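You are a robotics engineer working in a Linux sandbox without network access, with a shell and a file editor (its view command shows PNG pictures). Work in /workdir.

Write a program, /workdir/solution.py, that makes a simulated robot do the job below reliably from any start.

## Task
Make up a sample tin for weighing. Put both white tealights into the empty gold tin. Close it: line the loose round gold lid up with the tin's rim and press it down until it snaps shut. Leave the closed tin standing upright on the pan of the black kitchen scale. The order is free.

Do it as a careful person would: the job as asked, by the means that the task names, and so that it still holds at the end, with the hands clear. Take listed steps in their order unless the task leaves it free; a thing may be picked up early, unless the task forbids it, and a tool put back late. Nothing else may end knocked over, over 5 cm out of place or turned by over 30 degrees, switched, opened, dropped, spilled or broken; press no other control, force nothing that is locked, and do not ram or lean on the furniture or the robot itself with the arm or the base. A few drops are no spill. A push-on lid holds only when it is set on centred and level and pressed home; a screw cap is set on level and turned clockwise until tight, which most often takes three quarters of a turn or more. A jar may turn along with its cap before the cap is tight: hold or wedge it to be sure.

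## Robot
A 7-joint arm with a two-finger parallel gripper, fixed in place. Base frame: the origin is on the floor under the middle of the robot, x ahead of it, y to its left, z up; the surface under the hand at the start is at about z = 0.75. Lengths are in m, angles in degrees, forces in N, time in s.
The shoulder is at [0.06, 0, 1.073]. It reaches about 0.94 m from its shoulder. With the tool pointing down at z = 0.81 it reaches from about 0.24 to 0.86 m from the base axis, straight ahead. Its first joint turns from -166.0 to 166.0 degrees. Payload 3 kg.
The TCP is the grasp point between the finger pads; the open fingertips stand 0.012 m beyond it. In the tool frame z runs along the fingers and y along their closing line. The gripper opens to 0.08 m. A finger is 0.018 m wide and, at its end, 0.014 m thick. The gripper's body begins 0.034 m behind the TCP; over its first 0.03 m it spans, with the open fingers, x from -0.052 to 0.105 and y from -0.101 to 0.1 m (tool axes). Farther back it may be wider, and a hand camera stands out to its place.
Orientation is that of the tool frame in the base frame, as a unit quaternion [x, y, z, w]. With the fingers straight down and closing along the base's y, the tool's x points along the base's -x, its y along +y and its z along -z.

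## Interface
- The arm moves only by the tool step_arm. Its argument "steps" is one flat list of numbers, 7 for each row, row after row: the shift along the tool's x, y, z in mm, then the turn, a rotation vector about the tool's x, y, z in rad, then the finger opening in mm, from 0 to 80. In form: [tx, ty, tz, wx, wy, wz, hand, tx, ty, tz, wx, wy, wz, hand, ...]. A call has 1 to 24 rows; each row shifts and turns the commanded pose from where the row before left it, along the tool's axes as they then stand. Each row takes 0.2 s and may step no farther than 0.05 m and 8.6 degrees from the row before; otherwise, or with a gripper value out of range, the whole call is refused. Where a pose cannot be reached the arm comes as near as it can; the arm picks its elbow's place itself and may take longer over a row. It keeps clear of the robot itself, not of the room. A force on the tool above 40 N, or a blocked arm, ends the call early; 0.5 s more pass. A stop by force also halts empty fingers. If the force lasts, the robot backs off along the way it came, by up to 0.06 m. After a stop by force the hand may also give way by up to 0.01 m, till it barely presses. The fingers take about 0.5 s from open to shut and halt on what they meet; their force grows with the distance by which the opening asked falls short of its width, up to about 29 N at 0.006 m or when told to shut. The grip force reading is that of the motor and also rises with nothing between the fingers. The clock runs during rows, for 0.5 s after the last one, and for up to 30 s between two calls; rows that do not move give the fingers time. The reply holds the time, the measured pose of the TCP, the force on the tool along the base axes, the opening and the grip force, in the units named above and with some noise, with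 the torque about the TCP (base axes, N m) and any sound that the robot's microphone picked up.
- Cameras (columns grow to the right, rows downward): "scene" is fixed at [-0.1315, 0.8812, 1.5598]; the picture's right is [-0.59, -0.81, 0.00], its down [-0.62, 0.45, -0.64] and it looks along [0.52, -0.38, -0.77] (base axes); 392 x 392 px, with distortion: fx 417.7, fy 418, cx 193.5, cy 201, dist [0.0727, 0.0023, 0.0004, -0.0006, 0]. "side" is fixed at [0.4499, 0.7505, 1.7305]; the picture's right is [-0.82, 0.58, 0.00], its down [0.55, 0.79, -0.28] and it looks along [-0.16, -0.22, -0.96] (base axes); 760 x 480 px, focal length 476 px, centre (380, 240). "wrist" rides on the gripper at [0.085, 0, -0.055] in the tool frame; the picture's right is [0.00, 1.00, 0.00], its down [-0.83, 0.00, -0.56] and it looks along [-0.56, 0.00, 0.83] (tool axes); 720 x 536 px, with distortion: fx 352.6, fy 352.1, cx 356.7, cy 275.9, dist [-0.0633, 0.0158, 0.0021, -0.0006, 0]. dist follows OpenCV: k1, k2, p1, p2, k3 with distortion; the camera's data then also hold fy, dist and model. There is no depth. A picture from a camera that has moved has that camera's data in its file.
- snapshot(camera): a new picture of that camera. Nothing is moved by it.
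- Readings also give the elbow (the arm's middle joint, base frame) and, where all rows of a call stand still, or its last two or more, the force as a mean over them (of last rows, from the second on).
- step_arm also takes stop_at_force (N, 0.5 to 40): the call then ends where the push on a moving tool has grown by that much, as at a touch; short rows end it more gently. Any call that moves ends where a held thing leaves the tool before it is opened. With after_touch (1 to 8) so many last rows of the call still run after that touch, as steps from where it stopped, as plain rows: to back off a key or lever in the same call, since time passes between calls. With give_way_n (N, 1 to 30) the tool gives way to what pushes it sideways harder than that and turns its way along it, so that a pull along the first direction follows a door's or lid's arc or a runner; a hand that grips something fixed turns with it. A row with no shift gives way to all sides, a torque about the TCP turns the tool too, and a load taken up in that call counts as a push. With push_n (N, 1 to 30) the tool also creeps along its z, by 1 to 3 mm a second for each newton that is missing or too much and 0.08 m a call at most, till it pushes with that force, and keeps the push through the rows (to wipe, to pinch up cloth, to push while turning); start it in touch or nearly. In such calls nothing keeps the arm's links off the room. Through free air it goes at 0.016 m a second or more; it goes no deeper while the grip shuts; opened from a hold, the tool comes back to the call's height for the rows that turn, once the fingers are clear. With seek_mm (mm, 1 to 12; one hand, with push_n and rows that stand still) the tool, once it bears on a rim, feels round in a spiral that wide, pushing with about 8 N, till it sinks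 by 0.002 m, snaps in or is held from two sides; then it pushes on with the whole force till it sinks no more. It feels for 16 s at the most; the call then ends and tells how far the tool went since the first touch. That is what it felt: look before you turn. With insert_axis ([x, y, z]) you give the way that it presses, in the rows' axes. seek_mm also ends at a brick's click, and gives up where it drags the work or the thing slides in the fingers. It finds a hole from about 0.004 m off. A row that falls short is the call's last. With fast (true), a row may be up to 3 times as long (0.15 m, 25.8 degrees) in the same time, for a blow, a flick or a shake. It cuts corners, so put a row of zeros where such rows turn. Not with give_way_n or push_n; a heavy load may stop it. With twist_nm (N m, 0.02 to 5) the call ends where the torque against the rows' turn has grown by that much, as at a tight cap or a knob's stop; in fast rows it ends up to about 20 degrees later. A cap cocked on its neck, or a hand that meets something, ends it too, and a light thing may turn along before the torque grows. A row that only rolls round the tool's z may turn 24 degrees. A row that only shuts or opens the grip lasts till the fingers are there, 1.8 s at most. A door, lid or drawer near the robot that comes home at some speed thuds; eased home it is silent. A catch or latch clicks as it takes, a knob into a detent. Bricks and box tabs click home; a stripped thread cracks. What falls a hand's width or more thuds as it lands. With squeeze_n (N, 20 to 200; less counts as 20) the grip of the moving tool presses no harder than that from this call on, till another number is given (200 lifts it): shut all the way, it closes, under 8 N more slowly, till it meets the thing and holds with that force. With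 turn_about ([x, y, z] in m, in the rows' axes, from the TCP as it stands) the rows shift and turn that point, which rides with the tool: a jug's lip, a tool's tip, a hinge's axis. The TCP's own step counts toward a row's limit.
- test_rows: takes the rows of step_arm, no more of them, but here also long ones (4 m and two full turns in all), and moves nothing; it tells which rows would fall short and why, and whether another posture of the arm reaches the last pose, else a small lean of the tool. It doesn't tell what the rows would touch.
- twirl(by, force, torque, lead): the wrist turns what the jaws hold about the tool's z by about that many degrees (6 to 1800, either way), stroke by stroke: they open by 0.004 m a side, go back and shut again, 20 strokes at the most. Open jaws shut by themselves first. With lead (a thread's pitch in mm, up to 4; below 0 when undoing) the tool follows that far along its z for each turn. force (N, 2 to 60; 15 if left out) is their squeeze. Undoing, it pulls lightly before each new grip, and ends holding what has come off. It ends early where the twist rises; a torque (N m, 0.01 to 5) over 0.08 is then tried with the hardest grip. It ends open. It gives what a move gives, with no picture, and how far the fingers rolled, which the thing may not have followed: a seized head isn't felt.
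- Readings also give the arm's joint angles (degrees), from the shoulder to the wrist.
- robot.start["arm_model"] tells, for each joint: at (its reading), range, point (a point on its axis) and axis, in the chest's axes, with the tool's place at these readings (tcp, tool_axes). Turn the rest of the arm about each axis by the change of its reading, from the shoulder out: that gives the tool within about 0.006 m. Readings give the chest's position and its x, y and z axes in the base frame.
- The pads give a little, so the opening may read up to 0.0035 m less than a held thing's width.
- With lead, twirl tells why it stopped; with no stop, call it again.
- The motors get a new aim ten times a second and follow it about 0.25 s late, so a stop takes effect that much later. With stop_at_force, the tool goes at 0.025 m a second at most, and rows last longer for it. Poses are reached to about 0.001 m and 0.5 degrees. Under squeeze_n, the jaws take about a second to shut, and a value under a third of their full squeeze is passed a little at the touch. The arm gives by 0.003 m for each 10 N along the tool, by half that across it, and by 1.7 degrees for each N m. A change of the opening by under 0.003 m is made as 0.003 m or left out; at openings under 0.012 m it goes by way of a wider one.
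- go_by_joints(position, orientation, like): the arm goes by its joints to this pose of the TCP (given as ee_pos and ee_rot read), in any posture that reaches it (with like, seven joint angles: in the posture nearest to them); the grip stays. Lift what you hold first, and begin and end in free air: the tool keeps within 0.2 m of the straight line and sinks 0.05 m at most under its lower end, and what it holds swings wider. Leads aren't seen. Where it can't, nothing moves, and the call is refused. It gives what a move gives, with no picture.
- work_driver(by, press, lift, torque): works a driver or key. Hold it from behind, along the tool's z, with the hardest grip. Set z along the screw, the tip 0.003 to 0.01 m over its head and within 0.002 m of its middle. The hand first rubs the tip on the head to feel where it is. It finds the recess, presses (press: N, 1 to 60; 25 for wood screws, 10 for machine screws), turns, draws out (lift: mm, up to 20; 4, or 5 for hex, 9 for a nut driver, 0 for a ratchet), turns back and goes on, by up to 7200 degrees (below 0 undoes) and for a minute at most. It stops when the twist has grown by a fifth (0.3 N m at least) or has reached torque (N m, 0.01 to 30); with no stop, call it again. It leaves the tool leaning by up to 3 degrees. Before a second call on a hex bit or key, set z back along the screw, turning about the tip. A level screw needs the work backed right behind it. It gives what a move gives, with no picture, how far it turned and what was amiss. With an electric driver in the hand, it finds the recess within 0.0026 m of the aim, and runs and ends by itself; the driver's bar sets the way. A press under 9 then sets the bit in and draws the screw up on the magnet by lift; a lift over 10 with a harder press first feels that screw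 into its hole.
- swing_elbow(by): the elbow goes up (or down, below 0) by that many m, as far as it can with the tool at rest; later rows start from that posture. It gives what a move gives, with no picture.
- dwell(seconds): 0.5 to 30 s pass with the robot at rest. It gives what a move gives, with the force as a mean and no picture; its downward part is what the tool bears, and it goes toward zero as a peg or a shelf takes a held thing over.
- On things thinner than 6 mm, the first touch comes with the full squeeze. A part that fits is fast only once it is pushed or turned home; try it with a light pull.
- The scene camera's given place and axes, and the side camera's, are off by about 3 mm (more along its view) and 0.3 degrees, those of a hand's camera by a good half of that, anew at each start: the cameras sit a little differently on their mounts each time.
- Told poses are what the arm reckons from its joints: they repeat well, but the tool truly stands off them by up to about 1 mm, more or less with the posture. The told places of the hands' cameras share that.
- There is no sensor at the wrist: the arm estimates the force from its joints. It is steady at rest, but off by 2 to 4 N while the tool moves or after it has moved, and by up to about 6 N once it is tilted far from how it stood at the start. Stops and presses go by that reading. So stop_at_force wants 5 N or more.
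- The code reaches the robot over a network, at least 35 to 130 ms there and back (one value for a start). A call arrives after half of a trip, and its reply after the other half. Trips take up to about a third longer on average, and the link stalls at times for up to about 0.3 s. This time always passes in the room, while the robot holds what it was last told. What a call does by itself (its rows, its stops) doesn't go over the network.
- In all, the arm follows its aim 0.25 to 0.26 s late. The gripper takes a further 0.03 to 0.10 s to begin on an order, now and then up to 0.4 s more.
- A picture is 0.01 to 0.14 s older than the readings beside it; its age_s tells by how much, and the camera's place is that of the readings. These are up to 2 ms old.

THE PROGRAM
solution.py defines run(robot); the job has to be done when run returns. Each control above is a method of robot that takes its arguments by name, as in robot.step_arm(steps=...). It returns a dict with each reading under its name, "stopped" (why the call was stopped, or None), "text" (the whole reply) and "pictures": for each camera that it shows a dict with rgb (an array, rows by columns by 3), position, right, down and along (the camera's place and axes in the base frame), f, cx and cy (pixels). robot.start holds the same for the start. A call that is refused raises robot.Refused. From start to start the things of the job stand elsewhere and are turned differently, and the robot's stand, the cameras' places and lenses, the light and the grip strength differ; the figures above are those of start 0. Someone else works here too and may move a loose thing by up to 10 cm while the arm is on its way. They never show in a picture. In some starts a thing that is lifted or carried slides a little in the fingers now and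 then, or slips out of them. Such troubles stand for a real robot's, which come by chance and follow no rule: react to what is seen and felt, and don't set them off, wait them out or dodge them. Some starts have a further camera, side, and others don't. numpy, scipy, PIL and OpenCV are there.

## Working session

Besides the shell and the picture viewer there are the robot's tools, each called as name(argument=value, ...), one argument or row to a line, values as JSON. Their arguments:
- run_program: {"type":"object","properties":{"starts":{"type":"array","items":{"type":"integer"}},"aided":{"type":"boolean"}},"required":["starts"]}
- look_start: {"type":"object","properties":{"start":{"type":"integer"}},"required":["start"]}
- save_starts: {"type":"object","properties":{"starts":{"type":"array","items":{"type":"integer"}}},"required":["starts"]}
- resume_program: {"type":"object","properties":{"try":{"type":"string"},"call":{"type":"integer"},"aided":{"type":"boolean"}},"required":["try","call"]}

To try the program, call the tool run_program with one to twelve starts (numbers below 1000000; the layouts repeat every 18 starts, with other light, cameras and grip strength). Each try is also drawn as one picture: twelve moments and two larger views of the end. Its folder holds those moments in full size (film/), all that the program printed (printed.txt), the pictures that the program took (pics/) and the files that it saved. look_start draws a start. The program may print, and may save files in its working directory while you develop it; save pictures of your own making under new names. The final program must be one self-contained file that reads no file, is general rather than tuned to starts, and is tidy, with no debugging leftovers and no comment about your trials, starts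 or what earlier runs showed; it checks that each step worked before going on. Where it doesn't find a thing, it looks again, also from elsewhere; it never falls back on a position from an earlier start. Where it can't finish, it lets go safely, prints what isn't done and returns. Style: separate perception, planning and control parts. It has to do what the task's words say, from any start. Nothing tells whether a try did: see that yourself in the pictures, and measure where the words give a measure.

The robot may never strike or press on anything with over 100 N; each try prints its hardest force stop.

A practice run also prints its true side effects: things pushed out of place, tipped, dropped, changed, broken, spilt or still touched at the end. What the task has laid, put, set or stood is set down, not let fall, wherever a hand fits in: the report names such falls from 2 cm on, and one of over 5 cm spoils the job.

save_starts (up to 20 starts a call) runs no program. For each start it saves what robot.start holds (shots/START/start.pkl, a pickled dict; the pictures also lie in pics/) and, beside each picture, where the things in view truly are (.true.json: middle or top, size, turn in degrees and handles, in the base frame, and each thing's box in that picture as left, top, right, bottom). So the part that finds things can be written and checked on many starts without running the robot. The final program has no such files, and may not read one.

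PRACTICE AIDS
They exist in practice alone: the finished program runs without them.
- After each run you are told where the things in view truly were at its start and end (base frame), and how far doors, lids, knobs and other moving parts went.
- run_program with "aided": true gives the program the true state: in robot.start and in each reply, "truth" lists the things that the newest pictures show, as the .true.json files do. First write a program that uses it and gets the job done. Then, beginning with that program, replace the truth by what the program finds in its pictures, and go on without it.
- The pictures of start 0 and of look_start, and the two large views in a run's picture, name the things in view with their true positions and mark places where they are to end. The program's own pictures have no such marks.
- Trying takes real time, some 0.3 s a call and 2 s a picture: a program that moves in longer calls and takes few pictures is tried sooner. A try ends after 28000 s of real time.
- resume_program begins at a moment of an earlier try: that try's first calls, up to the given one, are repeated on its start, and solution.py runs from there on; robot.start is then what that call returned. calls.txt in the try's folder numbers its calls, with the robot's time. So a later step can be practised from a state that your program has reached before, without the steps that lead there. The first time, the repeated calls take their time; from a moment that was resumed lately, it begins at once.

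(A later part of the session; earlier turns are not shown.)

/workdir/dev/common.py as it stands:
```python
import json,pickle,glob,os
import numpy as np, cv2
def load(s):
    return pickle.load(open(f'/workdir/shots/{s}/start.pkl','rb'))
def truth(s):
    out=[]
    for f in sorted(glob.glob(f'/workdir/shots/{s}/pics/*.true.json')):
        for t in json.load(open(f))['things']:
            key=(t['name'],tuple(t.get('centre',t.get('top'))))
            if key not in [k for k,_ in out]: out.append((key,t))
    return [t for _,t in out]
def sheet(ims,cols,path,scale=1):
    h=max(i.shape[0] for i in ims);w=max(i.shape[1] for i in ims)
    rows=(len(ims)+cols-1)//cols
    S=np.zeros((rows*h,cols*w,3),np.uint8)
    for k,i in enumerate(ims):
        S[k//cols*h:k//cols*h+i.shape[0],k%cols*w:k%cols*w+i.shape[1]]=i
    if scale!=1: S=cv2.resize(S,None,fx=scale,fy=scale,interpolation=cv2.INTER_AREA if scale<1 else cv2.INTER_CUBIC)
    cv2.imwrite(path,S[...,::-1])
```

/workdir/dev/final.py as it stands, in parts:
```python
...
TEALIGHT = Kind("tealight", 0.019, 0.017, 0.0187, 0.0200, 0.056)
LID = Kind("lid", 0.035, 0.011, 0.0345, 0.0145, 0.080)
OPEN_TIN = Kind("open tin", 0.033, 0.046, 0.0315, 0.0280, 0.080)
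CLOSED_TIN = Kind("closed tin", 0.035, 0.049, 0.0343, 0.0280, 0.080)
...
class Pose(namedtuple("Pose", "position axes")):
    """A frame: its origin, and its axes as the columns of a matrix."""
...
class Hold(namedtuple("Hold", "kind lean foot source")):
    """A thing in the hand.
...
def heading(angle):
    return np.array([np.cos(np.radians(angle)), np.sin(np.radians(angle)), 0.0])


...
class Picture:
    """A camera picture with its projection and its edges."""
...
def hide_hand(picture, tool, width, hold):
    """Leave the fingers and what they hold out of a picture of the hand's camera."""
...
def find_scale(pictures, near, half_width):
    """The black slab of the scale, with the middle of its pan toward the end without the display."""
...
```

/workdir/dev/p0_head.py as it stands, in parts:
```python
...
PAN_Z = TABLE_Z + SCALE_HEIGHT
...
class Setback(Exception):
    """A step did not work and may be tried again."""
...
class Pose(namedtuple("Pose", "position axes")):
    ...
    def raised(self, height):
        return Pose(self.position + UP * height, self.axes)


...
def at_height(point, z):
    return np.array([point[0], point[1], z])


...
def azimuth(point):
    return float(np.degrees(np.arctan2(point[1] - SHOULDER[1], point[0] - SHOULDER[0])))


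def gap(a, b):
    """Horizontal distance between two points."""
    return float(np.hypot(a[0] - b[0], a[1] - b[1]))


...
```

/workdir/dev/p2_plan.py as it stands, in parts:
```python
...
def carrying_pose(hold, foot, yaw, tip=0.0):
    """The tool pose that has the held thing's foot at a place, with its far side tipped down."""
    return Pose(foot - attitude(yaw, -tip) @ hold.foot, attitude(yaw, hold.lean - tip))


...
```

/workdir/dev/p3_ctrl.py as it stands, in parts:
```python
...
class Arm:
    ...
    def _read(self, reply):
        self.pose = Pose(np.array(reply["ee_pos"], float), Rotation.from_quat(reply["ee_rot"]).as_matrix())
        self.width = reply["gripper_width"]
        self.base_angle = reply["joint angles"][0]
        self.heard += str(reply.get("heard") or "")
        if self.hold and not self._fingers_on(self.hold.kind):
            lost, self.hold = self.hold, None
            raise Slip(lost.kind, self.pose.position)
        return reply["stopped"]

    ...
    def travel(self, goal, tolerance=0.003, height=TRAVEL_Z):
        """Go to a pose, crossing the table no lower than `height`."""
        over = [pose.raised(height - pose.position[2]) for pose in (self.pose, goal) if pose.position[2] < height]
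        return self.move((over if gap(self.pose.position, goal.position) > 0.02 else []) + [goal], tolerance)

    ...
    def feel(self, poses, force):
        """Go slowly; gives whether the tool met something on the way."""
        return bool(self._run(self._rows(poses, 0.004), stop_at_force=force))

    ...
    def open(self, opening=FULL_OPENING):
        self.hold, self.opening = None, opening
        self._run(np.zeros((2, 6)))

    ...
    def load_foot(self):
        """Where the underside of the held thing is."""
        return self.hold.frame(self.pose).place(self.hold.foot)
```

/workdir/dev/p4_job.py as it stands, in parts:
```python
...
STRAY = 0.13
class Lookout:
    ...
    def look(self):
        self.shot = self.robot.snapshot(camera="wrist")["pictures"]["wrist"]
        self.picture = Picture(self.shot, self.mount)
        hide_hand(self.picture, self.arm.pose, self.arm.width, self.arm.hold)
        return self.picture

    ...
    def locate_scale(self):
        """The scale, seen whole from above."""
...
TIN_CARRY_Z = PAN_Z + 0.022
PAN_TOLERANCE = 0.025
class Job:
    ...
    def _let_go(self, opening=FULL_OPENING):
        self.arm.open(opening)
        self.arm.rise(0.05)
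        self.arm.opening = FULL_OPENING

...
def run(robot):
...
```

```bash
            bearing = self.bearing + offset
            pictures = [self.look() for side in (-14, 14) if abs(bearing) < 140 and self._swing_to(bearing + side)]
            if pictures:
                yield pictures, at_height(SHOULDER, TABLE_Z) + 0.55 * heading(bearing)

    def _swing_to(self, bearing):
        """Get to a survey pose, drawing the arm in first where its own stand is in the way."""
        if self.arm.pose.position[2] < 0.95:
            self.arm.rise(0.96 - self.arm.pose.position[2])
        if self.arm.swing(*survey_pose(bearing)):
            return True
        turns = np.clip([self.arm.base_angle, self.arm.base_angle + 30, self.arm.base_angle - 30], -150, 150)
        return any(self.arm.swing(*tucked_pose(turn)) and self.arm.swing(*survey_pose(bearing)) for turn in turns)

    def _scale_guesses(self):
        if self.scale:
            yield self.scale
        for pictures, middle in self._surveys():
            scale = find_scale(pictures, middle, 0.5)
            if scale and scale.score > 0.6:
                yield scale

    def _supports(self, kind):
        """The heights that a thing may rest at, each with a test for the places that have it."""
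        def off_scale(place):
            return beyond_scale(place - self.scale.centre, self.scale.yaw) if self.scale else np.inf

        def on_tin(place):
            return any(gap(place, rim) < OPEN_TIN.radius for rim in self.places[OPEN_TIN])

        supports = [(TABLE_Z, lambda place: off_scale(place) > 0), (PAN_Z, lambda place: off_scale(place) <= 0)]
        if kind is LID:
            rim_z = TABLE_Z + OPEN_TIN.height
            supports += [(rim_z, on_tin), (rim_z - LID_OVERLAP, on_tin)]
        return supports

    def _visit(self, kind, guesses):
        """Look at each guess, and at whatever shows around it, till the thing is in the middle of a view."""
        spot = SPOT_BESIDE_LOAD if kind is OPEN_TIN else SPOT_BELOW
        visited = []
        while guesses and len(visited) < 10:
            guess, *guesses = guesses
            if any(gap(guess, place) < CENTRED / 2 for place in visited):
                continue
            visited.append(guess)
            self.arm.travel(viewing_pose(guess, spot))
            picture = self.look()
            circles = [circle for z, has_it in self._supports(kind)
                       for circle in find_round(picture, kind, at_height(guess, z + kind.height), STRAY)
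                       if has_it(circle.centre)]
            circles.sort(key=lambda circle: gap(circle.centre, guess) + 10 * abs(circle.radius - kind.edge))
            if circles and gap(circles[0].centre, guess) < CENTRED:
                return circles[0].centre
            guesses = [circle.centre for circle in circles] + guesses
        return None

    def _search(self, kind):
        for pictures, middle in self._surveys():
            found = [(score, top) for z, has_it in self._supports(kind)
                     for score, top in likely_places(pictures, kind, at_height(middle, z + kind.height), 0.45)
                     if has_it(top)]
            top = self._visit(kind, [top for _, top in sorted(found, key=lambda item: -item[0])[:3]])
            if top is not None:
                return top
        raise Missing(f"no {kind.name} is to be seen")


# ----------------------------------------------------------------------------
# The job
# ----------------------------------------------------------------------------

TRIES = 7
TIN_CARRY_Z = PAN_Z + 0.022
PAN_TOLERANCE = 0.025


class Job:
    """The steps of the task. Each one checks its result and can be taken up again after a setback."""

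    def __init__(self, robot):
        self.arm = Arm(robot)
        self.lookout = Lookout(robot, self.arm)
        self.released = 0
        self.lid_when_gripped = None

    def get_ready(self):
        self.lookout.take_stock()
        self.lookout.calibrate()

    def fill_tin(self):
        for _ in range(4):
            if not self.arm.hold:
                rim = self.lookout.locate(OPEN_TIN)
                if count_tealights(self.lookout.picture, rim) == 2:
                    return
                try:
                    self._pick_up(TEALIGHT)
                except Missing:
                    if self.released < 2:
                        raise
                    print("Both tealights went into the tin and none lies about, but they don't show as a flat stack.")
                    return
            self._lower_into_tin()
        raise Setback("the tin doesn't show two tealights")

    def close_tin(self):
        if "snap" not in self.arm.heard:
            if not self.arm.hold:
                self._pick_up(LID)
            if not any(self._seat_lid() and self._press_lid() for _ in range(2)):
                self._put_back()
                raise Setback("the lid did not snap on")
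        top = at_height(self.arm.pose.position, TABLE_Z + CLOSED_TIN.height)
        self.lookout.places.update({LID: [], OPEN_TIN: [], CLOSED_TIN: [top]})
        self._let_go()

    def weigh_tin(self):
        if not self.arm.hold:
            pan = self.lookout.locate_scale().pan
            self._pick_up(CLOSED_TIN, self._lean_to_reach(pan + UP * CLOSED_TIN.grip))
        self._stand_on_pan()
        top = self.lookout.locate(CLOSED_TIN)
        pan = self.lookout.locate_scale().pan
        if gap(top, pan) > PAN_TOLERANCE:
            raise Setback("the tin is not on the middle of the pan")

    def persist(self, step):
        """Take a step till it has worked."""
        searches = 0
        for tries_left in reversed(range(TRIES)):
            try:
                if tries_left < TRIES - 1:
                    self._get_clear()
                return step()
            except Setback as setback:
                searches += isinstance(setback, Missing)
                if isinstance(setback, Slip):
                    self.lookout.places[setback.kind].append(at_height(setback.place, TABLE_Z + setback.kind.height))
                if not tries_left or searches == 2:
                    raise
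                print(f"Trying again: {setback}.")

    def withdraw(self):
        """Set down whatever is held and take the hand away."""
        try:
            self._get_clear()
            if self.arm.hold:
                self._put_back()
        except Setback:
            if self.arm.hold:
                self.arm.feel([self.arm.pose.raised(TABLE_Z - self.arm.load_foot()[2])], 6)
            self._let_go()

    def _get_clear(self):
        floor = TIN_CARRY_Z + CLOSED_TIN.grip if self.arm.hold else TRAVEL_Z
        if self.arm.pose.position[2] < floor:
            self.arm.rise(floor - self.arm.pose.position[2])
        if not self.arm.hold:
            self.arm.open()

    def _let_go(self, opening=FULL_OPENING):
        self.arm.open(opening)
        self.arm.rise(0.05)
        self.arm.opening = FULL_OPENING

    def _lean_to_reach(self, place):
        """The least lean of the tool with which it gets to a place, with something to spare."""
        yaw = azimuth(place)
        for lean in LEANS:
            pose = Pose(place + 0.015 * heading(yaw), attitude(yaw, lean))
            if self.arm.can_reach([pose.raised(0.06), pose]):
                return lean
        return LEANS[-1]

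    def _choose_grasp(self, kind, top, least_lean):
        neighbours = self.lookout.neighbours(top)
        for lean in sorted(LEANS, key=lambda lean: (lean < least_lean, abs(lean - least_lean))):
            for pose in grasp_poses(kind, top, lean, neighbours)[:5]:
                if self.arm.can_reach([pose.raised(0.07), pose]):
                    return pose, lean
        raise Setback(f"the {kind.name} is out of reach")

    def _pick_up(self, kind, least_lean=0):
        arm = self.arm
        top = self.lookout.locate(kind)
        grasp, lean = self._choose_grasp(kind, top, least_lean)
        arm.travel(Pose(top + UP * 0.06, grasp.axes))
        top = self.lookout.remeasure(kind, top)
        foot = top - UP * kind.height
        arm.opening = kind.opening
        arm.line_up(Pose(top + UP * 0.055, grasp.axes))
        if arm.feel([Pose(foot + UP * kind.grip, grasp.axes)], 8) and arm.pose.position[2] > foot[2] + kind.grip + 0.002:
            raise Setback(f"the hand met something on its way down to the {kind.name}")
        arm.grip(Hold(kind, lean, UP * (arm.pose.position[2] - foot[2]), foot))
        self.lookout.forget(kind, top)
        if kind is LID:
            self.lookout.look()
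            self.lid_when_gripped = (arm.hold, lid_in_hand(self.lookout.with_hand(), arm.hold.frame(arm.pose)))

    def _put_back(self):
        """Stand the held thing where it was taken from."""
        hold = self.arm.hold
        top = hold.source + UP * hold.kind.height
        grasp = grasp_poses(hold.kind, top, hold.lean, self.lookout.neighbours(top))[0]
        self.arm.travel(grasp.raised(0.05))
        self.arm.feel([grasp.raised(-0.008)], 6)
        self.lookout.places[hold.kind].append(top)
        self._let_go(hold.kind.opening)

    def _lower_into_tin(self):
        """Lower the tealight into the tin's mouth till the fingers, which don't fit in, are at the rim."""
        arm = self.arm
        rim = self.lookout.locate(OPEN_TIN)
        tips = FINGERTIP + 0.003 + 0.009 * np.sin(np.radians(arm.hold.lean))
        release = Pose(rim + UP * tips, attitude(azimuth(rim), arm.hold.lean))
        arm.line_up(release.raised(0.02))
        if arm.feel([release], 8) and arm.pose.position[2] > release.position[2] + 0.003:
            raise Setback("the tealight met the rim")
        if not rim_is_at(self.lookout.look(), rim):
            raise Setback("the tin is no longer under the tealight")
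        self._let_go(2 * TEALIGHT.radius + 0.01)
        self.released += 1

    def _follow_lid(self):
        """Correct the hold by how the lid sits in the fingers now; gives whether it sits well enough."""
        hold, before = self.lid_when_gripped
        now = lid_in_hand(self.lookout.with_hand(), hold.frame(self.arm.pose))
        if not (before and now):
            return before is None
        tilt, sag = now.tilt - before.tilt, now.middle[2] - before.middle[2]
        middle = at_height(now.middle, hold.foot[2] + sag - LID.height / 2)
        self.arm.hold = hold._replace(lean=hold.lean + tilt, foot=middle @ about_y(tilt) + UP * LID.height / 2)
        return abs(tilt) < 10 and abs(middle[0]) < 0.007 and sag < 0.005

    def _seat_lid(self):
        """Set the lid level on the tin; gives whether it has sunk over the rim."""
        arm = self.arm
        rim = self.lookout.locate(OPEN_TIN)
        if not self._follow_lid():
            return False
        start, *path = hook_path(arm.hold, rim)
        arm.line_up(start)
        arm.feel(path, 7)
        level = Pose(arm.pose.position, path[-1].axes)
        touched = arm.feel([level, level.raised(rim[2] - LID_OVERLAP - 0.006 - arm.load_foot()[2])], 5)
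        return touched and arm.load_foot()[2] < rim[2] - 0.002

    def _press_lid(self):
        """Press the lid home; gives whether it snapped, or else holds the tin under a light pull."""
        arm = self.arm
        for force in (16, 23):
            arm.press(force)
            if "snap" in arm.heard:
                return True
        foot, pull = at_height(arm.load_foot(), TABLE_Z), 0.015
        arm.rise(pull)
        self.lookout.look()
        if not tin_has_risen(self.lookout.with_hand(), foot, pull):
            return False
        arm.feel([arm.pose.raised(-pull - 0.005)], 6)
        return True

    def _stand_on_pan(self):
        arm = self.arm
        pan = self.lookout.scale.pan
        hover = carrying_pose(arm.hold, at_height(pan, TIN_CARRY_Z), azimuth(pan))
        height = hover.position[2]
        arm.travel(Pose(hover.position - 0.1 * heading(azimuth(pan)), hover.axes), height=height)
        self.lookout.look()
        if arm.travel(hover, height=height) > PAN_TOLERANCE - 0.005:
            raise Setback("the pan is out of reach")
        self.lookout.look()
        touched = arm.feel([arm.pose.raised(PAN_Z - 0.008 - arm.load_foot()[2])], 6)
        if not touched:
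            raise Setback("the tin did not meet the pan")
        self.lookout.places[CLOSED_TIN] = [at_height(arm.load_foot(), PAN_Z + CLOSED_TIN.height)]
        self._let_go()


def run(robot):
    job = Job(robot)
    steps = [(job.get_ready, "finding the things"), (job.fill_tin, "putting both tealights into the tin"),
             (job.close_tin, "closing the tin"), (job.weigh_tin, "standing the tin on the scale")]
    for index, (step, _) in enumerate(steps):
        try:
            job.persist(step)
        except (Setback, robot.Refused) as trouble:
            job.withdraw()
            print(f"Stopped, because {trouble}. Not done: " + "; ".join(name for _, name in steps[index:]) + ".")
            return
    print("Done: the closed tin stands on the scale with both tealights in it.")
E
cat > p9_dev.py <<'E'


# ---- DEV LOGGING ----
import pickle as _pk, sys as _sys
np.set_printoptions(precision=4, suppress=True, linewidth=200)
_LOG = open('log.txt', 'w')
def _log(*a): print(*a, file=_LOG, flush=True)
_look, _read0, _run0 = Lookout.look, Arm._read, run
_N = [0]
class _Spy:
    def __init__(s, r): s.r = r; s.truth = None
    def __getattr__(s, k): return getattr(s.r, k)
    def snapshot(s, **k):
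        d = s.r.snapshot(**k); s.truth = d.get('truth'); return d
def _who():
    f = _sys._getframe(2); out = []
    while f and f.f_code.co_name != 'persist' and len(out) < 8:
        if not f.f_code.co_name.startswith('<'):
            k = f.f_locals.get('kind'); out.append(f.f_code.co_name.strip('_') + (':' + k.name.replace(' ', '') if isinstance(k, Kind) and len(out) == 0 else ''))
        f = f.f_back
    return out
def look(self):
    p = _look(self); w = _who(); a = self.arm
    shot = dict(self.shot); shot['rgb'] = cv2.imencode('.png', np.asarray(shot['rgb']))[1]
    _pk.dump(dict(pic=shot, truth=self.robot.truth, pos=a.pose.position, axes=a.pose.axes, width=a.width, mount=self.mount, who=w,
                  hold=a.hold and (a.hold.kind.name, a.hold.lean, a.hold.foot)), open(f'{_N[0]:03d}_{w[0].replace(":", "-")}.pkl', 'wb'))
    _log('PIC', _N[0], *w); _N[0] += 1
    return p
Lookout.look = look
def _read(self, reply):
    short = [k for k in reply if 'reach' in k]
    _log(reply['time_s'], '/'.join(_who()[1:4]), reply['ee_pos'], reply['ft_force'], reply['gripper_width'], reply['stopped'] or '', reply.get('heard') or '', 'SHORT' if short else '')
    return _read0(self, reply)
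Arm._read = _read
def _wrap(name):
    f = globals()[name]
    def g(*a, **k):
        r = f(*a, **k); _log('   ', name, *[x.name for x in a if isinstance(x, Kind)], str(r).replace('np.float64', '').replace('array', '')[:600]); return r
    globals()[name] = g
for _n in ('find_round', 'likely_places', 'count_tealights', 'rim_is_at', 'tin_has_risen', 'fit_mount', 'lid_in_hand', 'find_scale', 'work_bearing'): _wrap(_n)
def run(robot): _run0(_Spy(robot))
E
cat > build.sh <<'E'
#!/bin/bash
cd /workdir/dev
cat p0_head.py p1_perc.py p2_plan.py p3_ctrl.py p4_job.py > final.py
if [ "$1" = dev ]; then cat final.py p9_dev.py ${@:2} > ../solution.py; else cp final.py ../solution.py; fi
python -m py_compile ../solution.py && wc -l ../solution.py
E
chmod +x build.sh; ./build.sh dev; python - <<'E'
from common import *
for s in range(18): d=load(s); print(s,d['joint angles'],d['ee_pos'])
E
df -h /workdir | tail -1
```

```text
1052 ../solution.py
0 [50.0, -3.8, 0.3, 125.5, 0.0, 58.3, 50.3] [0.3917, 0.3997, 1.0553]
1 [71.7, -29.3, 16.4, 144.2, 9.0, 64.2, 82.2] [0.061, 0.3937, 1.0878]
2 [55.4, -47.5, 49.4, 137.9, 34.8, 79.7, 86.6] [-0.1217, 0.3537, 1.1171]
3 [62.7, -34.9, 50.7, 132.2, 27.5, 73.6, 99.4] [-0.1759, 0.3708, 1.117]
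4 [75.0, -6.7, 1.1, 131.6, 0.2, 55.1, 76.0] [0.1787, 0.4806, 1.0376]
5 [49.0, -9.2, 61.0, 128.8, 10.0, 56.2, 104.2] [-0.1269, 0.4734, 1.0376]
6 [46.9, -16.5, 0.3, 140.2, 0.1, 56.3, 47.2] [0.3602, 0.3256, 1.048]
7 [41.8, -12.4, 0.2, 138.9, 0.1, 53.5, 42.0] [0.4003, 0.3071, 1.0306]
8 [55.1, -1.6, 0.2, 126.6, 0.0, 55.0, 55.3] [0.358, 0.4304, 1.0318]
9 [47.7, -17.8, 0.2, 138.3, 0.0, 59.4, 47.8] [0.3572, 0.3284, 1.0682]
10 [64.7, -8.1, 0.3, 124.0, 0.1, 64.1, 65.0] [0.2741, 0.4591, 1.0966]
11 [22.1, -29.7, 2.0, 145.9, 1.1, 63.8, 23.3] [0.4102, 0.1581, 1.0857]
12 [72.4, -16.9, 0.2, 138.0, 0.0, 58.9, 72.4] [0.1939, 0.4261, 1.0651]
13 [1.9, -15.3, 1.6, 135.0, 0.5, 60.4, 3.2] [0.5176, 0.0282, 1.0743]
14 [75.6, -21.4, 29.6, 138.7, 11.9, 60.6, 97.6] [-0.0689, 0.4194, 1.0684]
15 [15.3, -6.7, -20.3, 134.4, -3.0, 52.0, -3.0] [0.5467, -0.0449, 1.0172]
16 [110.4, -8.4, 5.4, 121.9, 0.9, 66.5, 115.3] [-0.163, 0.4568, 1.1132]
17 [51.2, -11.9, 40.4, 125.9, 8.7, 63.5, 87.2] [0.0272, 0.4982, 1.0895]
/dev/vda        252G  2.0G   80G   3% /
```

```bash
cd /workdir; cut -c1-260 runs/009_start2/printed.txt | head -20; cut -c1-260 runs/009_start3/printed.txt | head; cut -c1-260 runs/008_start3/printed.txt | head -20
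cd dev; python - <<'E'
s=open('p4_job.py').read()
s=s.replace("np.clip([self.arm.base_angle, self.arm.base_angle + 30, self.arm.base_angle - 30], -150, 150)","np.clip(azimuth(self.arm.pose.position) + np.array([35, 0, -35]), -150, 150)")
open('p4_job.py','w').write(s)
s=open('p3_ctrl.py').read()
s=s.replace('''        self.base_angle = reply["joint angles"][0]\n''','')
open('p3_ctrl.py','w').write(s)
E
./build.sh dev
```

```text
0.15 1.2 every row is in reach
0.12 1.2 every row is in reach
0.15 1.26 every row is in reach
0.1 1.26 every row is in reach
0.18 1.15 every row is in reach
ok 5.3 [-0.0528, 0.0654, 1.2195] [145.5, -77.9, 1.4, 148.3, 1.5, 109.6, -3.8] None
ok 8.1 [0.1688, 0.4057, 1.0797] [72.8, -17.6, 2.0, 134.8, 0.6, 71.1, -0.5] None
0.15 1.2 every row is in reach
0.12 1.2 every row is in reach
0.15 1.26 every row is in reach
0.1 1.26 every row is in reach
0.18 1.15 every row is in reach
ok 4.6 [-0.053, 0.0655, 1.2196] [137.5, -78.3, 3.9, 148.2, 4.2, 110.0, -10.5] None
ok 7.2 [0.1697, 0.4054, 1.0796] [73.3, -17.6, 1.4, 134.8, 0.6, 71.0, -0.5] None
0 0 would fall short: row 3 (row 3: the arm would meet the robot's body; short by 0.189 m and 0.0 degrees; another posture of the arm 
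0 100 would fall short: row 3 (row 3: the arm would meet the robot's body; short by 0.103 m and 0.0 degrees; another posture of the arm 
30 0 would fall short: row 3 (row 3: the arm would meet the robot's body; short by 0.19 m and 0.0 degrees; another posture of the arm r
30 100 would fall short: row 3 (row 3: the arm would meet the robot's body; short by 0.128 m and 0.0 degrees; another posture of the arm 
60 0 would fall short: row 3 (row 3: the arm would meet the robot's body; short by 0.2 m and 0.0 degrees; another posture of the arm re
60 100 would fall short: row 3 (row 3: the arm would meet the robot's body; short by 0.145 m and 0.0 degrees; another posture of the arm 
100 0 would fall short: row 3 (row 3: the arm would meet the robot's body; short by 0.21 m and 0.0 degrees; another posture of the arm r
100 100 would fall short: row 3 (row 3: the arm would meet the robot's body; short by 0.176 m and 0.0 degrees; another posture of the arm 
150 0 would fall short: row 1, 2, 3 (row 1: the arm would meet the robot's body; short by 0.038 m and 0.0 degrees; another posture of th
150 100 would fall short: row 1, 3 (row 1: the arm would meet the robot's body; short by 0.038 m and 0.0 degrees; another posture of the a
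200 0 would fall short: row 1, 2, 3 (row 1: the arm would meet the robot's body; short by 0.088 m and 0.0 degrees; another posture of th
200 100 would fall short: row 1, 2, 3 (row 1: the arm would meet the robot's body; short by 0.088 m and 0.0 degrees; another posture of th
300 0 would fall short: row 1, 2, 3 (row 1: the arm would meet the robot's body; short by 0.188 m and 0.0 degrees; another posture of th
300 100 would fall short: row 1, 2, 3 (row 1: the arm would meet the robot's body; short by 0.188 m and 0.0 degrees; another posture of th
REFUSED it found no way there; nothing moved
1051 ../solution.py
```

run_program(
  starts=[1,2],
  aided=true,
)

```text
start 1: the program ran to its end; ended at 128 s after 110 calls; force stops 0; side effects: none; picture: runs/011_start1/film.png
truly, at the start (base frame, m): tealight middle [0.42, 0.42, 0.758], turned 0.0 degrees; candle tin middle [0.28, 0.45, 0.773], turned 0.0 degrees; tealight middle [0.18, 0.57, 0.758], turned 0.0 degrees; kitchen scale pan top [0.4, 0.688, 0.768], turned 0.0 degrees; tin lid middle [0.15, 0.45, 0.755], turned 0.0 degrees; wooden wick holder middle [-0.005, 0.64, 0.751], turned 95.0 degrees; wooden wick holder middle [-0.035, 0.64, 0.751], turned 88.0 degrees; short candle wick middle [-0.095, 0.63, 0.756], turned 96.0 degrees; short candle wick middle [-0.12, 0.63, 0.756], turned 93.0 degrees; short candle wick middle [-0.146, 0.63, 0.756], turned 90.0 degrees
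truly, at the end (base frame, m): tealight middle [0.404, 0.693, 0.78], turned -60.0 degrees; candle tin middle [0.402, 0.693, 0.791], turned 1.0 degrees; tealight middle [0.405, 0.687, 0.797], turned -18.0 degrees; kitchen scale pan top [0.4, 0.688, 0.768], turned 0.0 degrees; tin lid middle [0.402, 0.693, 0.812], turned 30.0 degrees; kitchen scale middle [0.4, 0.67, 0.759], turned 0.0 degrees; kitchen scale tare button middle [0.455, 0.584, 0.769], slid to -0.0 (shut 0.0, open 0.002); stirring stick middle [0.253, 0.81, 0.829], turned 0.0 degrees; stirrer pot middle [0.23, 0.81, 0.79], turned 0.0 degrees; wax pellet tub middle [0.33, 0.93, 0.803], turned 0.0 degrees; fragrance bottle cap middle [0.124, 0.849, 0.805], turned 14.0 degrees; fragrance bottle middle [0.124, 0.849, 0.779], turned 14.0 degrees; dial middle [0.5, 0.95, 0.798], turned to 0.0 degrees (shut 0.0, open 355.0); kitchen timer middle [0.5, 0.95, 0.767], turned 0.0 degrees; melter power switch middle [0.724, 0.757, 0.81], turned to 90.0 degrees (shut 0.0, open 90.0); fragrance bottle cap middle [0.062, 0.831, 0.805], turned 2.0 degrees
truly, parts that move: kitchen scale tare button slides from 0 (shut) to 2 (open) mm: -0 at the start, -0 to -0 on the way, -0 at the end; dial turns from 0 (shut) to 355 (open) degrees: 0 at the start, 0 to 0 on the way, 0 at the end; melter power switch turns from 0 (shut) to 90 (open) degrees: 90 at the start, 90 to 90 on the way, 90 at the end
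Trying again: the fingers missed the tealight.
Done: the closed tin stands on the scale with both tealights in it.

start 2: the program ran to its end; ended at 118 s after 96 calls; force stops 0; side effects: none; picture: runs/011_start2/film.png
truly, at the start (base frame, m): tealight middle [0.32, 0.42, 0.758], turned 0.0 degrees; candle tin middle [0.18, 0.45, 0.773], turned 0.0 degrees; tealight middle [0.08, 0.57, 0.758], turned 0.0 degrees; kitchen scale pan top [0.3, 0.688, 0.768], turned 0.0 degrees; tin lid middle [0.05, 0.45, 0.755], turned 0.0 degrees
truly, at the end (base frame, m): tealight middle [0.302, 0.694, 0.797], turned -63.0 degrees; candle tin middle [0.301, 0.693, 0.791], turned -4.0 degrees; tealight middle [0.303, 0.694, 0.78], turned 10.0 degrees; kitchen scale pan top [0.3, 0.688, 0.768], turned 0.0 degrees; tin lid middle [0.301, 0.693, 0.812], turned 40.0 degrees; kitchen scale middle [0.3, 0.67, 0.759], turned 0.0 degrees; kitchen scale tare button middle [0.355, 0.584, 0.769], slid to -0.0 (shut 0.0, open 0.002); stirring stick middle [0.153, 0.81, 0.829], turned 0.0 degrees; stirrer pot middle [0.13, 0.81, 0.79], turned 0.0 degrees; wax pellet tub middle [0.23, 0.93, 0.803], turned 0.0 degrees; fragrance bottle cap middle [0.024, 0.849, 0.805], turned 14.0 degrees; dial middle [0.4, 0.95, 0.798], turned to 0.0 degrees (shut 0.0, open 355.0); fragrance bottle middle [0.024, 0.849, 0.779], turned 14.0 degrees; melter power switch middle [0.624, 0.757, 0.81], turned to 90.0 degrees (shut 0.0, open 90.0); kitchen timer middle [0.4, 0.95, 0.767], turned 0.0 degrees; fragrance bottle cap middle [-0.038, 0.831, 0.805], turned 2.0 degrees
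truly, parts that move: kitchen scale tare button slides from 0 (shut) to 2 (open) mm: -0 at the start, -0 to -0 on the way, -0 at the end; dial turns from 0 (shut) to 355 (open) degrees: 0 at the start, 0 to 0 on the way, 0 at the end; melter power switch turns from 0 (shut) to 90 (open) degrees: 90 at the start, 90 to 90 on the way, 90 at the end
Done: the closed tin stands on the scale with both tealights in it.
```

```bash
cd /workdir/runs/011_start1; cut -c1-230 log.txt | grep -v '\[\]$'
```

```text
0.0 init/run/run [0.061, 0.3937, 1.0878] [0.0, 0.0, 0.0] 0.08   
    work_bearing 70.61333679965026
4.0 swing_to/surveys/take_stock [0.2911, 0.35, 1.0802] [-1.1, 0.4, -1.1] 0.08   
PIC 0 surveys take_stock get_ready
5.9 swing_to/surveys/take_stock [0.0987, 0.418, 1.0801] [-0.3, -0.2, -0.9] 0.08   
PIC 1 surveys take_stock get_ready
    find_scale Scale(centre=([0.3986, 0.6668, 0.768 ]), yaw=92, pan=([0.3979, 0.6848, 0.768 ]), score=(0.8851579814315658))
    likely_places open tin [((0.5363554801710568), ([0.2786, 0.4468, 0.796 ])), ((0.31126794678071334), ([0.2456, 0.8563, 0.796 ]))]
    likely_places lid [((0.47463277182879793), ([0.1481, 0.4483, 0.761 ]))]
    likely_places tealight [((0.6683263828690844), ([0.1781, 0.5653, 0.767 ])), ((0.5500697557040944), ([0.4166, 0.4168, 0.767 ]))]
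9.7 move/travel/visit [0.2957, 0.4809, 0.8706] [-0.9, 0.6, 1.8] 0.08   
PIC 2 visit:opentin locate calibrate get_ready
    find_round open tin [Circle(centre=([0.2789, 0.4484, 0.796 ]), radius=(0.03154770007176009), quality=(1.0), seen=(1.0)), Circle(centre=([0.1728, 0.4353, 0.796 ]), radius=(0.03021607624021593), quality=(0.8181818181818182), see
12.3 move/travel/calibrate [0.2719, 0.4561, 0.8952] [-0.1, 0.7, -1.9] 0.08   
PIC 3 calibrate get_ready
    find_round open tin [Circle(centre=([0.2811, 0.4475, 0.796 ]), radius=(0.03157476428612252), quality=(0.9916666666666667), seen=(1.0))]
14.8 move/travel/calibrate [0.268, 0.4275, 0.8648] [-0.8, 1.8, -0.6] 0.08   
PIC 4 calibrate get_ready
    find_round open tin [Circle(centre=([0.2784, 0.4479, 0.796 ]), radius=(0.03146475508842052), quality=(0.95), seen=(1.0))]
17.3 move/travel/calibrate [0.3171, 0.4445, 0.8709] [1.1, 0.9, -0.8] 0.08   
PIC 5 calibrate get_ready
    find_round open tin [Circle(centre=([0.2787, 0.4512, 0.796 ]), radius=(0.03131169657208835), quality=(0.9666666666666667), seen=(1.0))]
    fit_mount (([-0.001 ,  0.002 , -0.0008, -0.0008, -0.0009, -0.    ]), (0.00031773652512168127))
19.8 move/travel/visit [0.2949, 0.4822, 0.8706] [-1.2, 0.0, 1.9] 0.08   
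PIC 6 visit:opentin locate fill_tin
    find_round open tin [Circle(centre=([0.2806, 0.4498, 0.796 ]), radius=(0.031997931019567966), quality=(1.0), seen=(1.0)), Circle(centre=([0.1726, 0.4368, 0.796 ]), radius=(0.03075533963127567), quality=(0.8333333333333334), se
    count_tealights 0
21.6 move/travel/visit [0.4166, 0.4163, 0.8966] [-1.4, 0.9, 0.3] 0.08   
PIC 7 visit:tealight locate pick_up fill_tin
    find_round tealight [Circle(centre=([0.4195, 0.4186, 0.767 ]), radius=(0.018243466405020704), quality=(1.0), seen=(1.0))]
24.4 move/travel/pick_up [0.4192, 0.4194, 0.8272] [0.6, 1.0, -0.1] 0.08   
PIC 8 remeasure:tealight pick_up fill_tin
    find_round tealight [Circle(centre=([0.4206, 0.4192, 0.767 ]), radius=(0.019152148329384607), quality=(0.9416666666666667), seen=(1.0))]
25.9 move/travel/line_up [0.4206, 0.4182, 0.8217] [-0.1, -0.4, -0.9] 0.056   
26.6 move/travel/line_up [0.421, 0.4193, 0.8216] [-0.8, 1.3, 0.3] 0.056   
29.8 feel/pick_up/fill_tin [0.4213, 0.4195, 0.7702] [-1.3, 0.3, -0.3] 0.056   
30.9 grip/pick_up/fill_tin [0.4212, 0.4194, 0.7702] [-1.3, 0.3, -0.4] 0.0365   
33.8 move/travel/visit [0.297, 0.4846, 0.8701] [0.4, -1.1, -1.1] 0.0365   
PIC 9 visit:opentin locate lower_into_tin fill_tin
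    find_round open tin [Circle(centre=([0.2805, 0.4497, 0.796 ]), radius=(0.032060391133525365), quality=(0.9916666666666667), seen=(1.0)), Circle(centre=([0.1726, 0.4368, 0.796 ]), radius=(0.030921547539022348), quality=(0.85714
35.2 move/travel/line_up [0.2801, 0.4493, 0.8306] [1.7, -1.0, -0.9] 0.0365   
36.7 feel/lower_into_tin/fill_tin [0.2809, 0.4501, 0.8116] [-0.5, -2.0, -0.2] 0.0365   
PIC 10 lower_into_tin fill_tin
    rim_is_at True
37.8 open/let_go/lower_into_tin [0.2809, 0.45, 0.8117] [-0.4, -2.0, 0.0] 0.0475   
38.8 move/rise/let_go [0.2806, 0.4491, 0.8613] [-1.9, -0.7, 0.2] 0.0475   
39.7 move/travel/visit [0.2977, 0.4848, 0.8703] [-0.6, 0.4, -0.2] 0.0795   
PIC 11 visit:opentin locate fill_tin
    find_round open tin [Circle(centre=([0.2805, 0.4496, 0.796 ]), radius=(0.031857094245423455), quality=(0.975), seen=(1.0)), Circle(centre=([0.1733, 0.4369, 0.796 ]), radius=(0.030960801181160964), quality=(0.88), seen=(0.41666
    count_tealights 1
41.7 move/travel/visit [0.1777, 0.5649, 0.8977] [2.5, -0.8, 0.6] 0.0795   
PIC 12 visit:tealight locate pick_up fill_tin
    find_round tealight [Circle(centre=([0.1799, 0.5686, 0.767 ]), radius=(0.018387430349104648), quality=(0.9666666666666667), seen=(1.0))]
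43.3 move/travel/pick_up [0.1801, 0.5697, 0.8273] [-0.5, -1.9, 0.6] 0.0795   
PIC 13 remeasure:tealight pick_up fill_tin
    find_round tealight [Circle(centre=([0.1767, 0.5688, 0.767 ]), radius=(0.01899001326237525), quality=(0.925), seen=(1.0))]
44.2 move/travel/line_up [0.1775, 0.5682, 0.8214] [1.8, -1.1, -0.7] 0.0555   
45.0 move/travel/line_up [0.1756, 0.5685, 0.8217] [1.3, -1.7, -1.5] 0.0555   
45.7 move/travel/line_up [0.1773, 0.5691, 0.8221] [1.4, 1.2, -0.4] 0.0555   
49.1 feel/pick_up/fill_tin [0.1772, 0.5693, 0.7709] [-0.1, -0.1, 1.3] 0.0555   
50.4 grip/pick_up/fill_tin [0.1771, 0.5693, 0.771] [-0.1, 0.0, 1.3] 0.0   
51.6 open/grip/pick_up [0.1771, 0.5693, 0.7709] [0.0, -0.3, 1.3] 0.056   
52.8 move/rise/get_clear [0.177, 0.5689, 0.8442] [-1.4, 0.3, -0.7] 0.056   
53.9 open/get_clear [0.1771, 0.5688, 0.8444] [1.3, -0.1, -0.3] 0.08   
55.7 move/travel/visit [0.297, 0.4844, 0.8718] [-1.4, 1.5, -0.4] 0.08   
PIC 14 visit:opentin locate fill_tin
    find_round open tin [Circle(centre=([0.2806, 0.4495, 0.796 ]), radius=(0.03194048664903068), quality=(0.9833333333333333), seen=(1.0)), Circle(centre=([0.1727, 0.4366, 0.796 ]), radius=(0.03102364749041851), quality=(0.84), se
    count_tealights 1
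57.5 move/travel/visit [0.1802, 0.569, 0.8957] [1.4, 0.0, -0.9] 0.08   
PIC 15 visit:tealight locate pick_up fill_tin
    find_round tealight [Circle(centre=([0.0922, 0.5481, 0.767 ]), radius=(0.018526195920866784), quality=(0.9916666666666667), seen=(1.0))]
58.9 move/travel/visit [0.0929, 0.5477, 0.8985] [-0.2, 1.6, 0.7] 0.08   
PIC 16 visit:tealight locate pick_up fill_tin
    find_round tealight [Circle(centre=([0.0919, 0.5476, 0.767 ]), radius=(0.018401309570469516), quality=(0.9583333333333334), seen=(1.0))]
60.3 move/travel/pick_up [0.0906, 0.5482, 0.8265] [0.4, 0.9, 0.9] 0.08   
PIC 17 remeasure:tealight pick_up fill_tin
    find_round tealight [Circle(centre=([0.0929, 0.5489, 0.767 ]), radius=(0.019109250030987925), quality=(0.9), seen=(1.0))]
61.7 move/travel/line_up [0.0931, 0.5492, 0.8221] [1.6, -0.4, 0.3] 0.056   
65.0 feel/pick_up/fill_tin [0.0934, 0.5491, 0.7703] [-0.1, -0.9, 1.9] 0.056   
66.7 grip/pick_up/fill_tin [0.0934, 0.5491, 0.7704] [-0.1, -0.7, 2.0] 0.0365   
69.6 move/travel/visit [0.2971, 0.4838, 0.8717] [2.3, 0.3, 1.0] 0.0365   
PIC 18 visit:opentin locate lower_into_tin fill_tin
    find_round open tin [Circle(centre=([0.2805, 0.4494, 0.796 ]), radius=(0.031801790980197954), quality=(0.9916666666666667), seen=(1.0)), Circle(centre=([0.1728, 0.4367, 0.796 ]), radius=(0.030789754713977036), quality=(0.88235
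71.0 move/travel/line_up [0.2809, 0.4487, 0.8302] [-0.7, -1.5, 1.4] 0.0365   
71.8 move/travel/line_up [0.2802, 0.4494, 0.8301] [-1.3, 2.2, -1.2] 0.0365   
72.5 move/travel/line_up [0.2808, 0.4501, 0.8312] [-1.3, 1.0, -1.4] 0.0365   
74.3 feel/lower_into_tin/fill_tin [0.2805, 0.4494, 0.811] [0.3, 1.7, 1.0] 0.0366   
PIC 19 lower_into_tin fill_tin
    rim_is_at True
75.6 open/let_go/lower_into_tin [0.2805, 0.4494, 0.8111] [0.1, 1.6, 1.3] 0.0477   
76.6 move/rise/let_go [0.2807, 0.4486, 0.8614] [-0.6, 0.5, -0.5] 0.0477   
77.5 move/travel/visit [0.2973, 0.4834, 0.8712] [1.1, 2.7, -0.7] 0.0795   
PIC 20 visit:opentin locate fill_tin
    find_round open tin [Circle(centre=([0.2808, 0.4495, 0.796 ]), radius=(0.031803693321197944), quality=(0.9833333333333333), seen=(1.0)), Circle(centre=([0.1735, 0.4365, 0.796 ]), radius=(0.03091788283121659), quality=(0.88), s
    count_tealights 2
79.4 move/travel/visit [0.148, 0.4485, 0.8913] [0.0, -1.3, 0.0] 0.0795   
PIC 21 visit:lid locate pick_up close_tin
    find_round lid [Circle(centre=([0.1503, 0.4492, 0.761 ]), radius=(0.03458638917165992), quality=(0.8916666666666667), seen=(1.0))]
81.6 move/travel/pick_up [0.1499, 0.4499, 0.8207] [0.6, -1.2, 1.1] 0.0795   
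PIC 22 remeasure:lid pick_up close_tin
    find_round lid [Circle(centre=([0.1502, 0.4496, 0.761 ]), radius=(0.03471883738551668), quality=(0.8833333333333333), seen=(1.0))]
82.5 move/travel/line_up [0.1505, 0.4495, 0.8164] [0.2, -1.0, -2.0] 0.0795   
85.7 feel/pick_up/close_tin [0.1509, 0.4489, 0.7646] [1.5, -0.5, 0.4] 0.0795   
87.3 grip/pick_up/close_tin [0.1504, 0.4494, 0.7646] [0.3, -0.8, 0.5] 0.0701   
PIC 23 pick_up:lid close_tin
    lid_in_hand LidPose(middle=([-0.0007,  0.0004,  0.0079]), tilt=(-0.10000000000000009))
91.0 move/travel/visit [0.2981, 0.4831, 0.8705] [1.3, 0.0, -0.7] 0.0701   
PIC 24 visit:opentin locate seat_lid close_tin
    find_round open tin [Circle(centre=([0.2803, 0.4494, 0.796 ]), radius=(0.0317295232344593), quality=(0.9833333333333333), seen=(1.0))]
    lid_in_hand LidPose(middle=([0.0004, 0.0001, 0.0075]), tilt=(-0.10000000000000009))
93.1 move/travel/line_up [0.2834, 0.4545, 0.8261] [-0.3, -0.3, -0.1] 0.0701   
96.6 feel/seat_lid/close_tin [0.2773, 0.4421, 0.8052] [-0.5, 1.2, 0.4] 0.0701   
97.9 feel/seat_lid/close_tin [0.2776, 0.4423, 0.8035] [1.1, -0.8, 2.8] 0.0701 stopped in row 3: the force on the tool changed by as much as was asked; the commanded pose now lies on the row's line, as far along as the tool got  
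100.0 press/press_lid/close_tin [0.2773, 0.4433, 0.8017] [-1.3, -0.7, 15.5] 0.0701  snap 
101.0 press/press_lid/close_tin [0.2769, 0.4427, 0.802] [-0.7, -0.1, 3.1] 0.0701   
102.4 open/let_go/close_tin [0.2768, 0.4425, 0.802] [-1.5, -0.4, -0.8] 0.08   
103.3 move/rise/let_go [0.277, 0.442, 0.8516] [-0.2, -0.8, -0.3] 0.08   
105.4 move/travel/locate_scale [0.371, 0.6111, 0.9497] [-1.0, -0.2, 0.3] 0.08   
PIC 25 locate_scale weigh_tin
    find_scale Scale(centre=([0.4026, 0.6748, 0.768 ]), yaw=88, pan=([0.4032, 0.6928, 0.768 ]), score=(0.8632809224318657))
107.4 move/travel/visit [0.2761, 0.4419, 0.9289] [1.5, 0.3, -0.6] 0.08   
PIC 26 visit:closedtin locate pick_up weigh_tin
    find_round closed tin [Circle(centre=([0.2793, 0.4409, 0.799 ]), radius=(0.033991707135347736), quality=(0.9166666666666666), seen=(1.0))]
108.7 move/travel/pick_up [0.2794, 0.4415, 0.8584] [-0.8, 1.4, -1.1] 0.08   
PIC 27 remeasure:closedtin pick_up weigh_tin
    find_round closed tin [Circle(centre=([0.2801, 0.4412, 0.799 ]), radius=(0.03431581480180679), quality=(0.9333333333333333), seen=(1.0))]
109.5 move/travel/line_up [0.2803, 0.4405, 0.8545] [0.2, 0.2, -1.0] 0.08   
110.3 move/travel/line_up [0.2792, 0.4414, 0.8546] [1.4, 0.5, -2.3] 0.08   
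111.1 move/travel/line_up [0.2812, 0.4413, 0.8533] [0.0, -0.1, 0.5] 0.08   
115.4 feel/pick_up/weigh_tin [0.2792, 0.4432, 0.7778] [-2.1, 1.1, 1.8] 0.08   
116.6 grip/pick_up/weigh_tin [0.2789, 0.4428, 0.7774] [-1.3, 0.6, -0.3] 0.0654   
119.1 move/travel/stand_on_pan [0.3587, 0.6033, 0.8171] [1.5, -0.7, -1.2] 0.0654   
PIC 28 stand_on_pan weigh_tin
120.8 move/travel/stand_on_pan [0.4026, 0.6932, 0.8188] [-1.1, -0.6, -1.2] 0.0654   
PIC 29 stand_on_pan weigh_tin
123.1 feel/stand_on_pan/weigh_tin [0.403, 0.6931, 0.7958] [-0.5, -1.0, 2.6] 0.0654 stopped in row 8: the force on the tool changed by as much as was asked; the commanded pose now lies on the row's line, as far along as the tool go
124.3 open/let_go/stand_on_pan [0.4029, 0.6931, 0.7957] [-0.3, -0.7, 1.6] 0.08   
125.4 move/rise/let_go [0.403, 0.693, 0.8453] [-0.8, 0.6, 0.1] 0.08   
126.6 move/travel/visit [0.4023, 0.6936, 0.9472] [-2.1, 0.2, -1.1] 0.08   
PIC 30 visit:closedtin locate weigh_tin
    find_round closed tin [Circle(centre=([0.402, 0.692, 0.817]), radius=(0.0350294004956032), quality=(0.9833333333333333), seen=(1.0))]
128.0 move/travel/locate_scale [0.3742, 0.6183, 0.95] [-0.7, -1.6, 0.7] 0.08   
PIC 31 locate_scale weigh_tin
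    find_scale Scale(centre=([0.4026, 0.6748, 0.768 ]), yaw=88, pan=([0.4032, 0.6928, 0.768 ]), score=(0.7051632225217129))
```

```bash
cd /workdir/dev; cat > ev.py <<'E'
from common import *
exec(open('/workdir/dev/final.py').read())
np.set_printoptions(precision=2,suppress=True,linewidth=200)
KINDS={k.name:k for k in (TEALIGHT,LID,OPEN_TIN,CLOSED_TIN)}
def T(tr,name): return [np.array(t.get('centre',t.get('top'))) for t in tr if t['name']==name]
def full(s):
    tr=truth(s%18); t=[x for x in tr if x['name']=='candle tin'][0]; c=np.array(t['centre']); ex,ey=heading(t['yaw']),heading(t['yaw']+90)
    return dict(tin=[c],lid=[c-0.13*ex],tl=[c+0.14*ex-0.03*ey,c-0.1*ex+0.12*ey],scale=c+0.12*ex+0.22*ey,pan=c+0.12*ex+0.238*ey,yaw=t['yaw'])
def rec(f):
    r=pickle.load(open(f,'rb')); r['pic']['rgb']=cv2.imdecode(r['pic']['rgb'],1); r['file']=f; r['start']=int(f.split('start')[1].split('/')[0]); r['tool']=Pose(r['pos'],r['axes'])
    r['hold']=r['hold'] and Hold(KINDS[r['hold'][0]],r['hold'][1],r['hold'][2],None); r['tag']='/'.join(f.split('/')[-2:])[:-4]
    return r
def recs(run,name): return [rec(f) for f in sorted(glob.glob(f'/workdir/runs/{run}/{name}.pkl'))]
def pic(r,hide=True):
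    p=Picture(r['pic'],r['mount'])
    if hide: hide_hand(p,r['tool'],r['width'],r['hold'])
    return p
def show(rs,cols=3,scale=0.6,path='/workdir/dev/a.png'):
    ims=[]
    for r in rs:
        im=r['pic']['rgb'].copy(); cv2.putText(im,r['tag'],(10,30),0,0.8,(0,255,0),2); ims.append(im)
    sheet(ims,cols,path,scale)
E
cat > e5.py <<'E'
from ev import *
rs=recs('011_*','*stand_on_pan')
for r in rs:
    F=full(r['start']); sc=find_scale([pic(r)],F['scale'],0.13); print(r['tag'],sc and ((sc.pan-F['pan'])*1000,sc.yaw,sc.score))
show(rs[:2]+recs('011_start1','*locate_scale')+recs('011_start1','*lower_into_tin'))
E
python e5.py
```

```text
011_start1/028_stand_on_pan (array([-12.35, -12.53,  -5.  ]), 104, np.float64(0.3286841371970681))
011_start1/029_stand_on_pan (array([-1.88, 15.9 , -5.  ]), 96, np.float64(0.3686323835167984))
011_start2/024_stand_on_pan (array([-16.35, -12.53,  -5.  ]), 104, np.float64(0.35039779263917187))
011_start2/025_stand_on_pan (array([-0.63, 35.99, -5.  ]), 92, np.float64(0.3629210092842167))
```

View /workdir/dev/a.png

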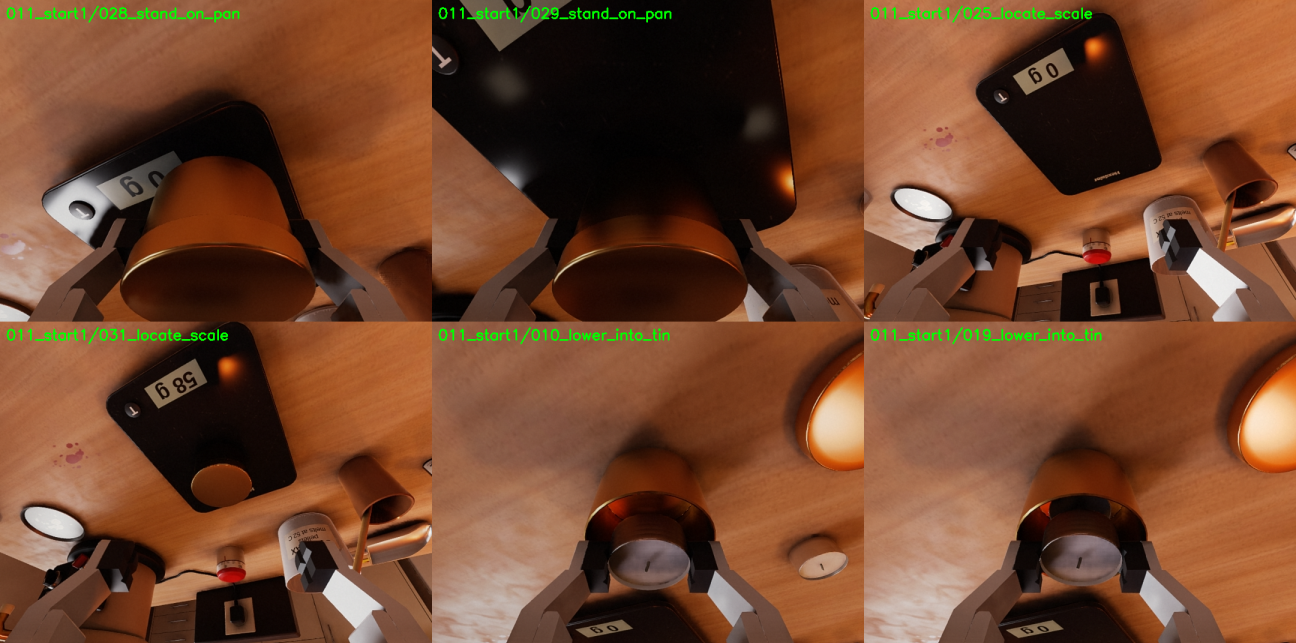

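```bash
cd /workdir/dev; cat > e5.py <<'E'
from ev import *
import sys
rs=recs(sys.argv[1],'*_[sh]*_pan')
for a,b in zip(rs[::2],rs[1::2]):
    F=full(a['start']); sc=find_scale([pic(a),pic(b)],F['scale'],0.13); print(a['tag'],a['hold'].lean,sc and ((sc.pan-F['pan'])*1000,sc.yaw,sc.score))
E
python e5.py '011_*'
python - <<'E'
s=open('p4_job.py').read()
a=s.index('    def _stand_on_pan'); b=s.index('def run(robot)')
s=s[:a]+'''    def _hover_over_pan(self):
        """Carry the tin low to the pan, making sure on the way that the scale is still there."""
        arm, lookout = self.arm, self.lookout
        for _ in range(3):
            pan = lookout.scale.pan
            hover = carrying_pose(arm.hold, at_height(pan, TIN_CARRY_Z), azimuth(pan))
            pictures = []
            for short in (0.08, 0.0):
                arm.travel(Pose(hover.position - short * heading(azimuth(pan)), hover.axes), height=hover.position[2])
                pictures.append(lookout.look())
            scale = find_scale(pictures, lookout.scale.centre, STRAY)
            if scale and gap(scale.centre, lookout.scale.centre) < 0.02:
                return
            lookout.locate_scale()
        raise Setback("the scale is not under the tin")

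    def _stand_on_pan(self):
        arm = self.arm
        self._hover_over_pan()
        if gap(arm.load_foot(), self.lookout.scale.pan) > PAN_TOLERANCE:
            raise Setback("the pan is out of reach")
        if not arm.feel([arm.pose.raised(PAN_Z - 0.008 - arm.load_foot()[2])], 6):
            raise Setback("the tin did not meet the pan")
        self.lookout.places[CLOSED_TIN] = [at_height(arm.load_foot(), PAN_Z + CLOSED_TIN.height)]
        self._let_go()


'''+s[b:]
open('p4_job.py','w').write(s)
E
./build.sh dev
```

```text
011_start1/028_stand_on_pan 0 (array([-0.63, -8.01, -5.  ]), 92, np.float64(0.5869728960766696))
011_start2/024_stand_on_pan 0 (array([-0.63, -8.01, -5.  ]), 92, np.float64(0.6053757861635218))
1061 ../solution.py
```

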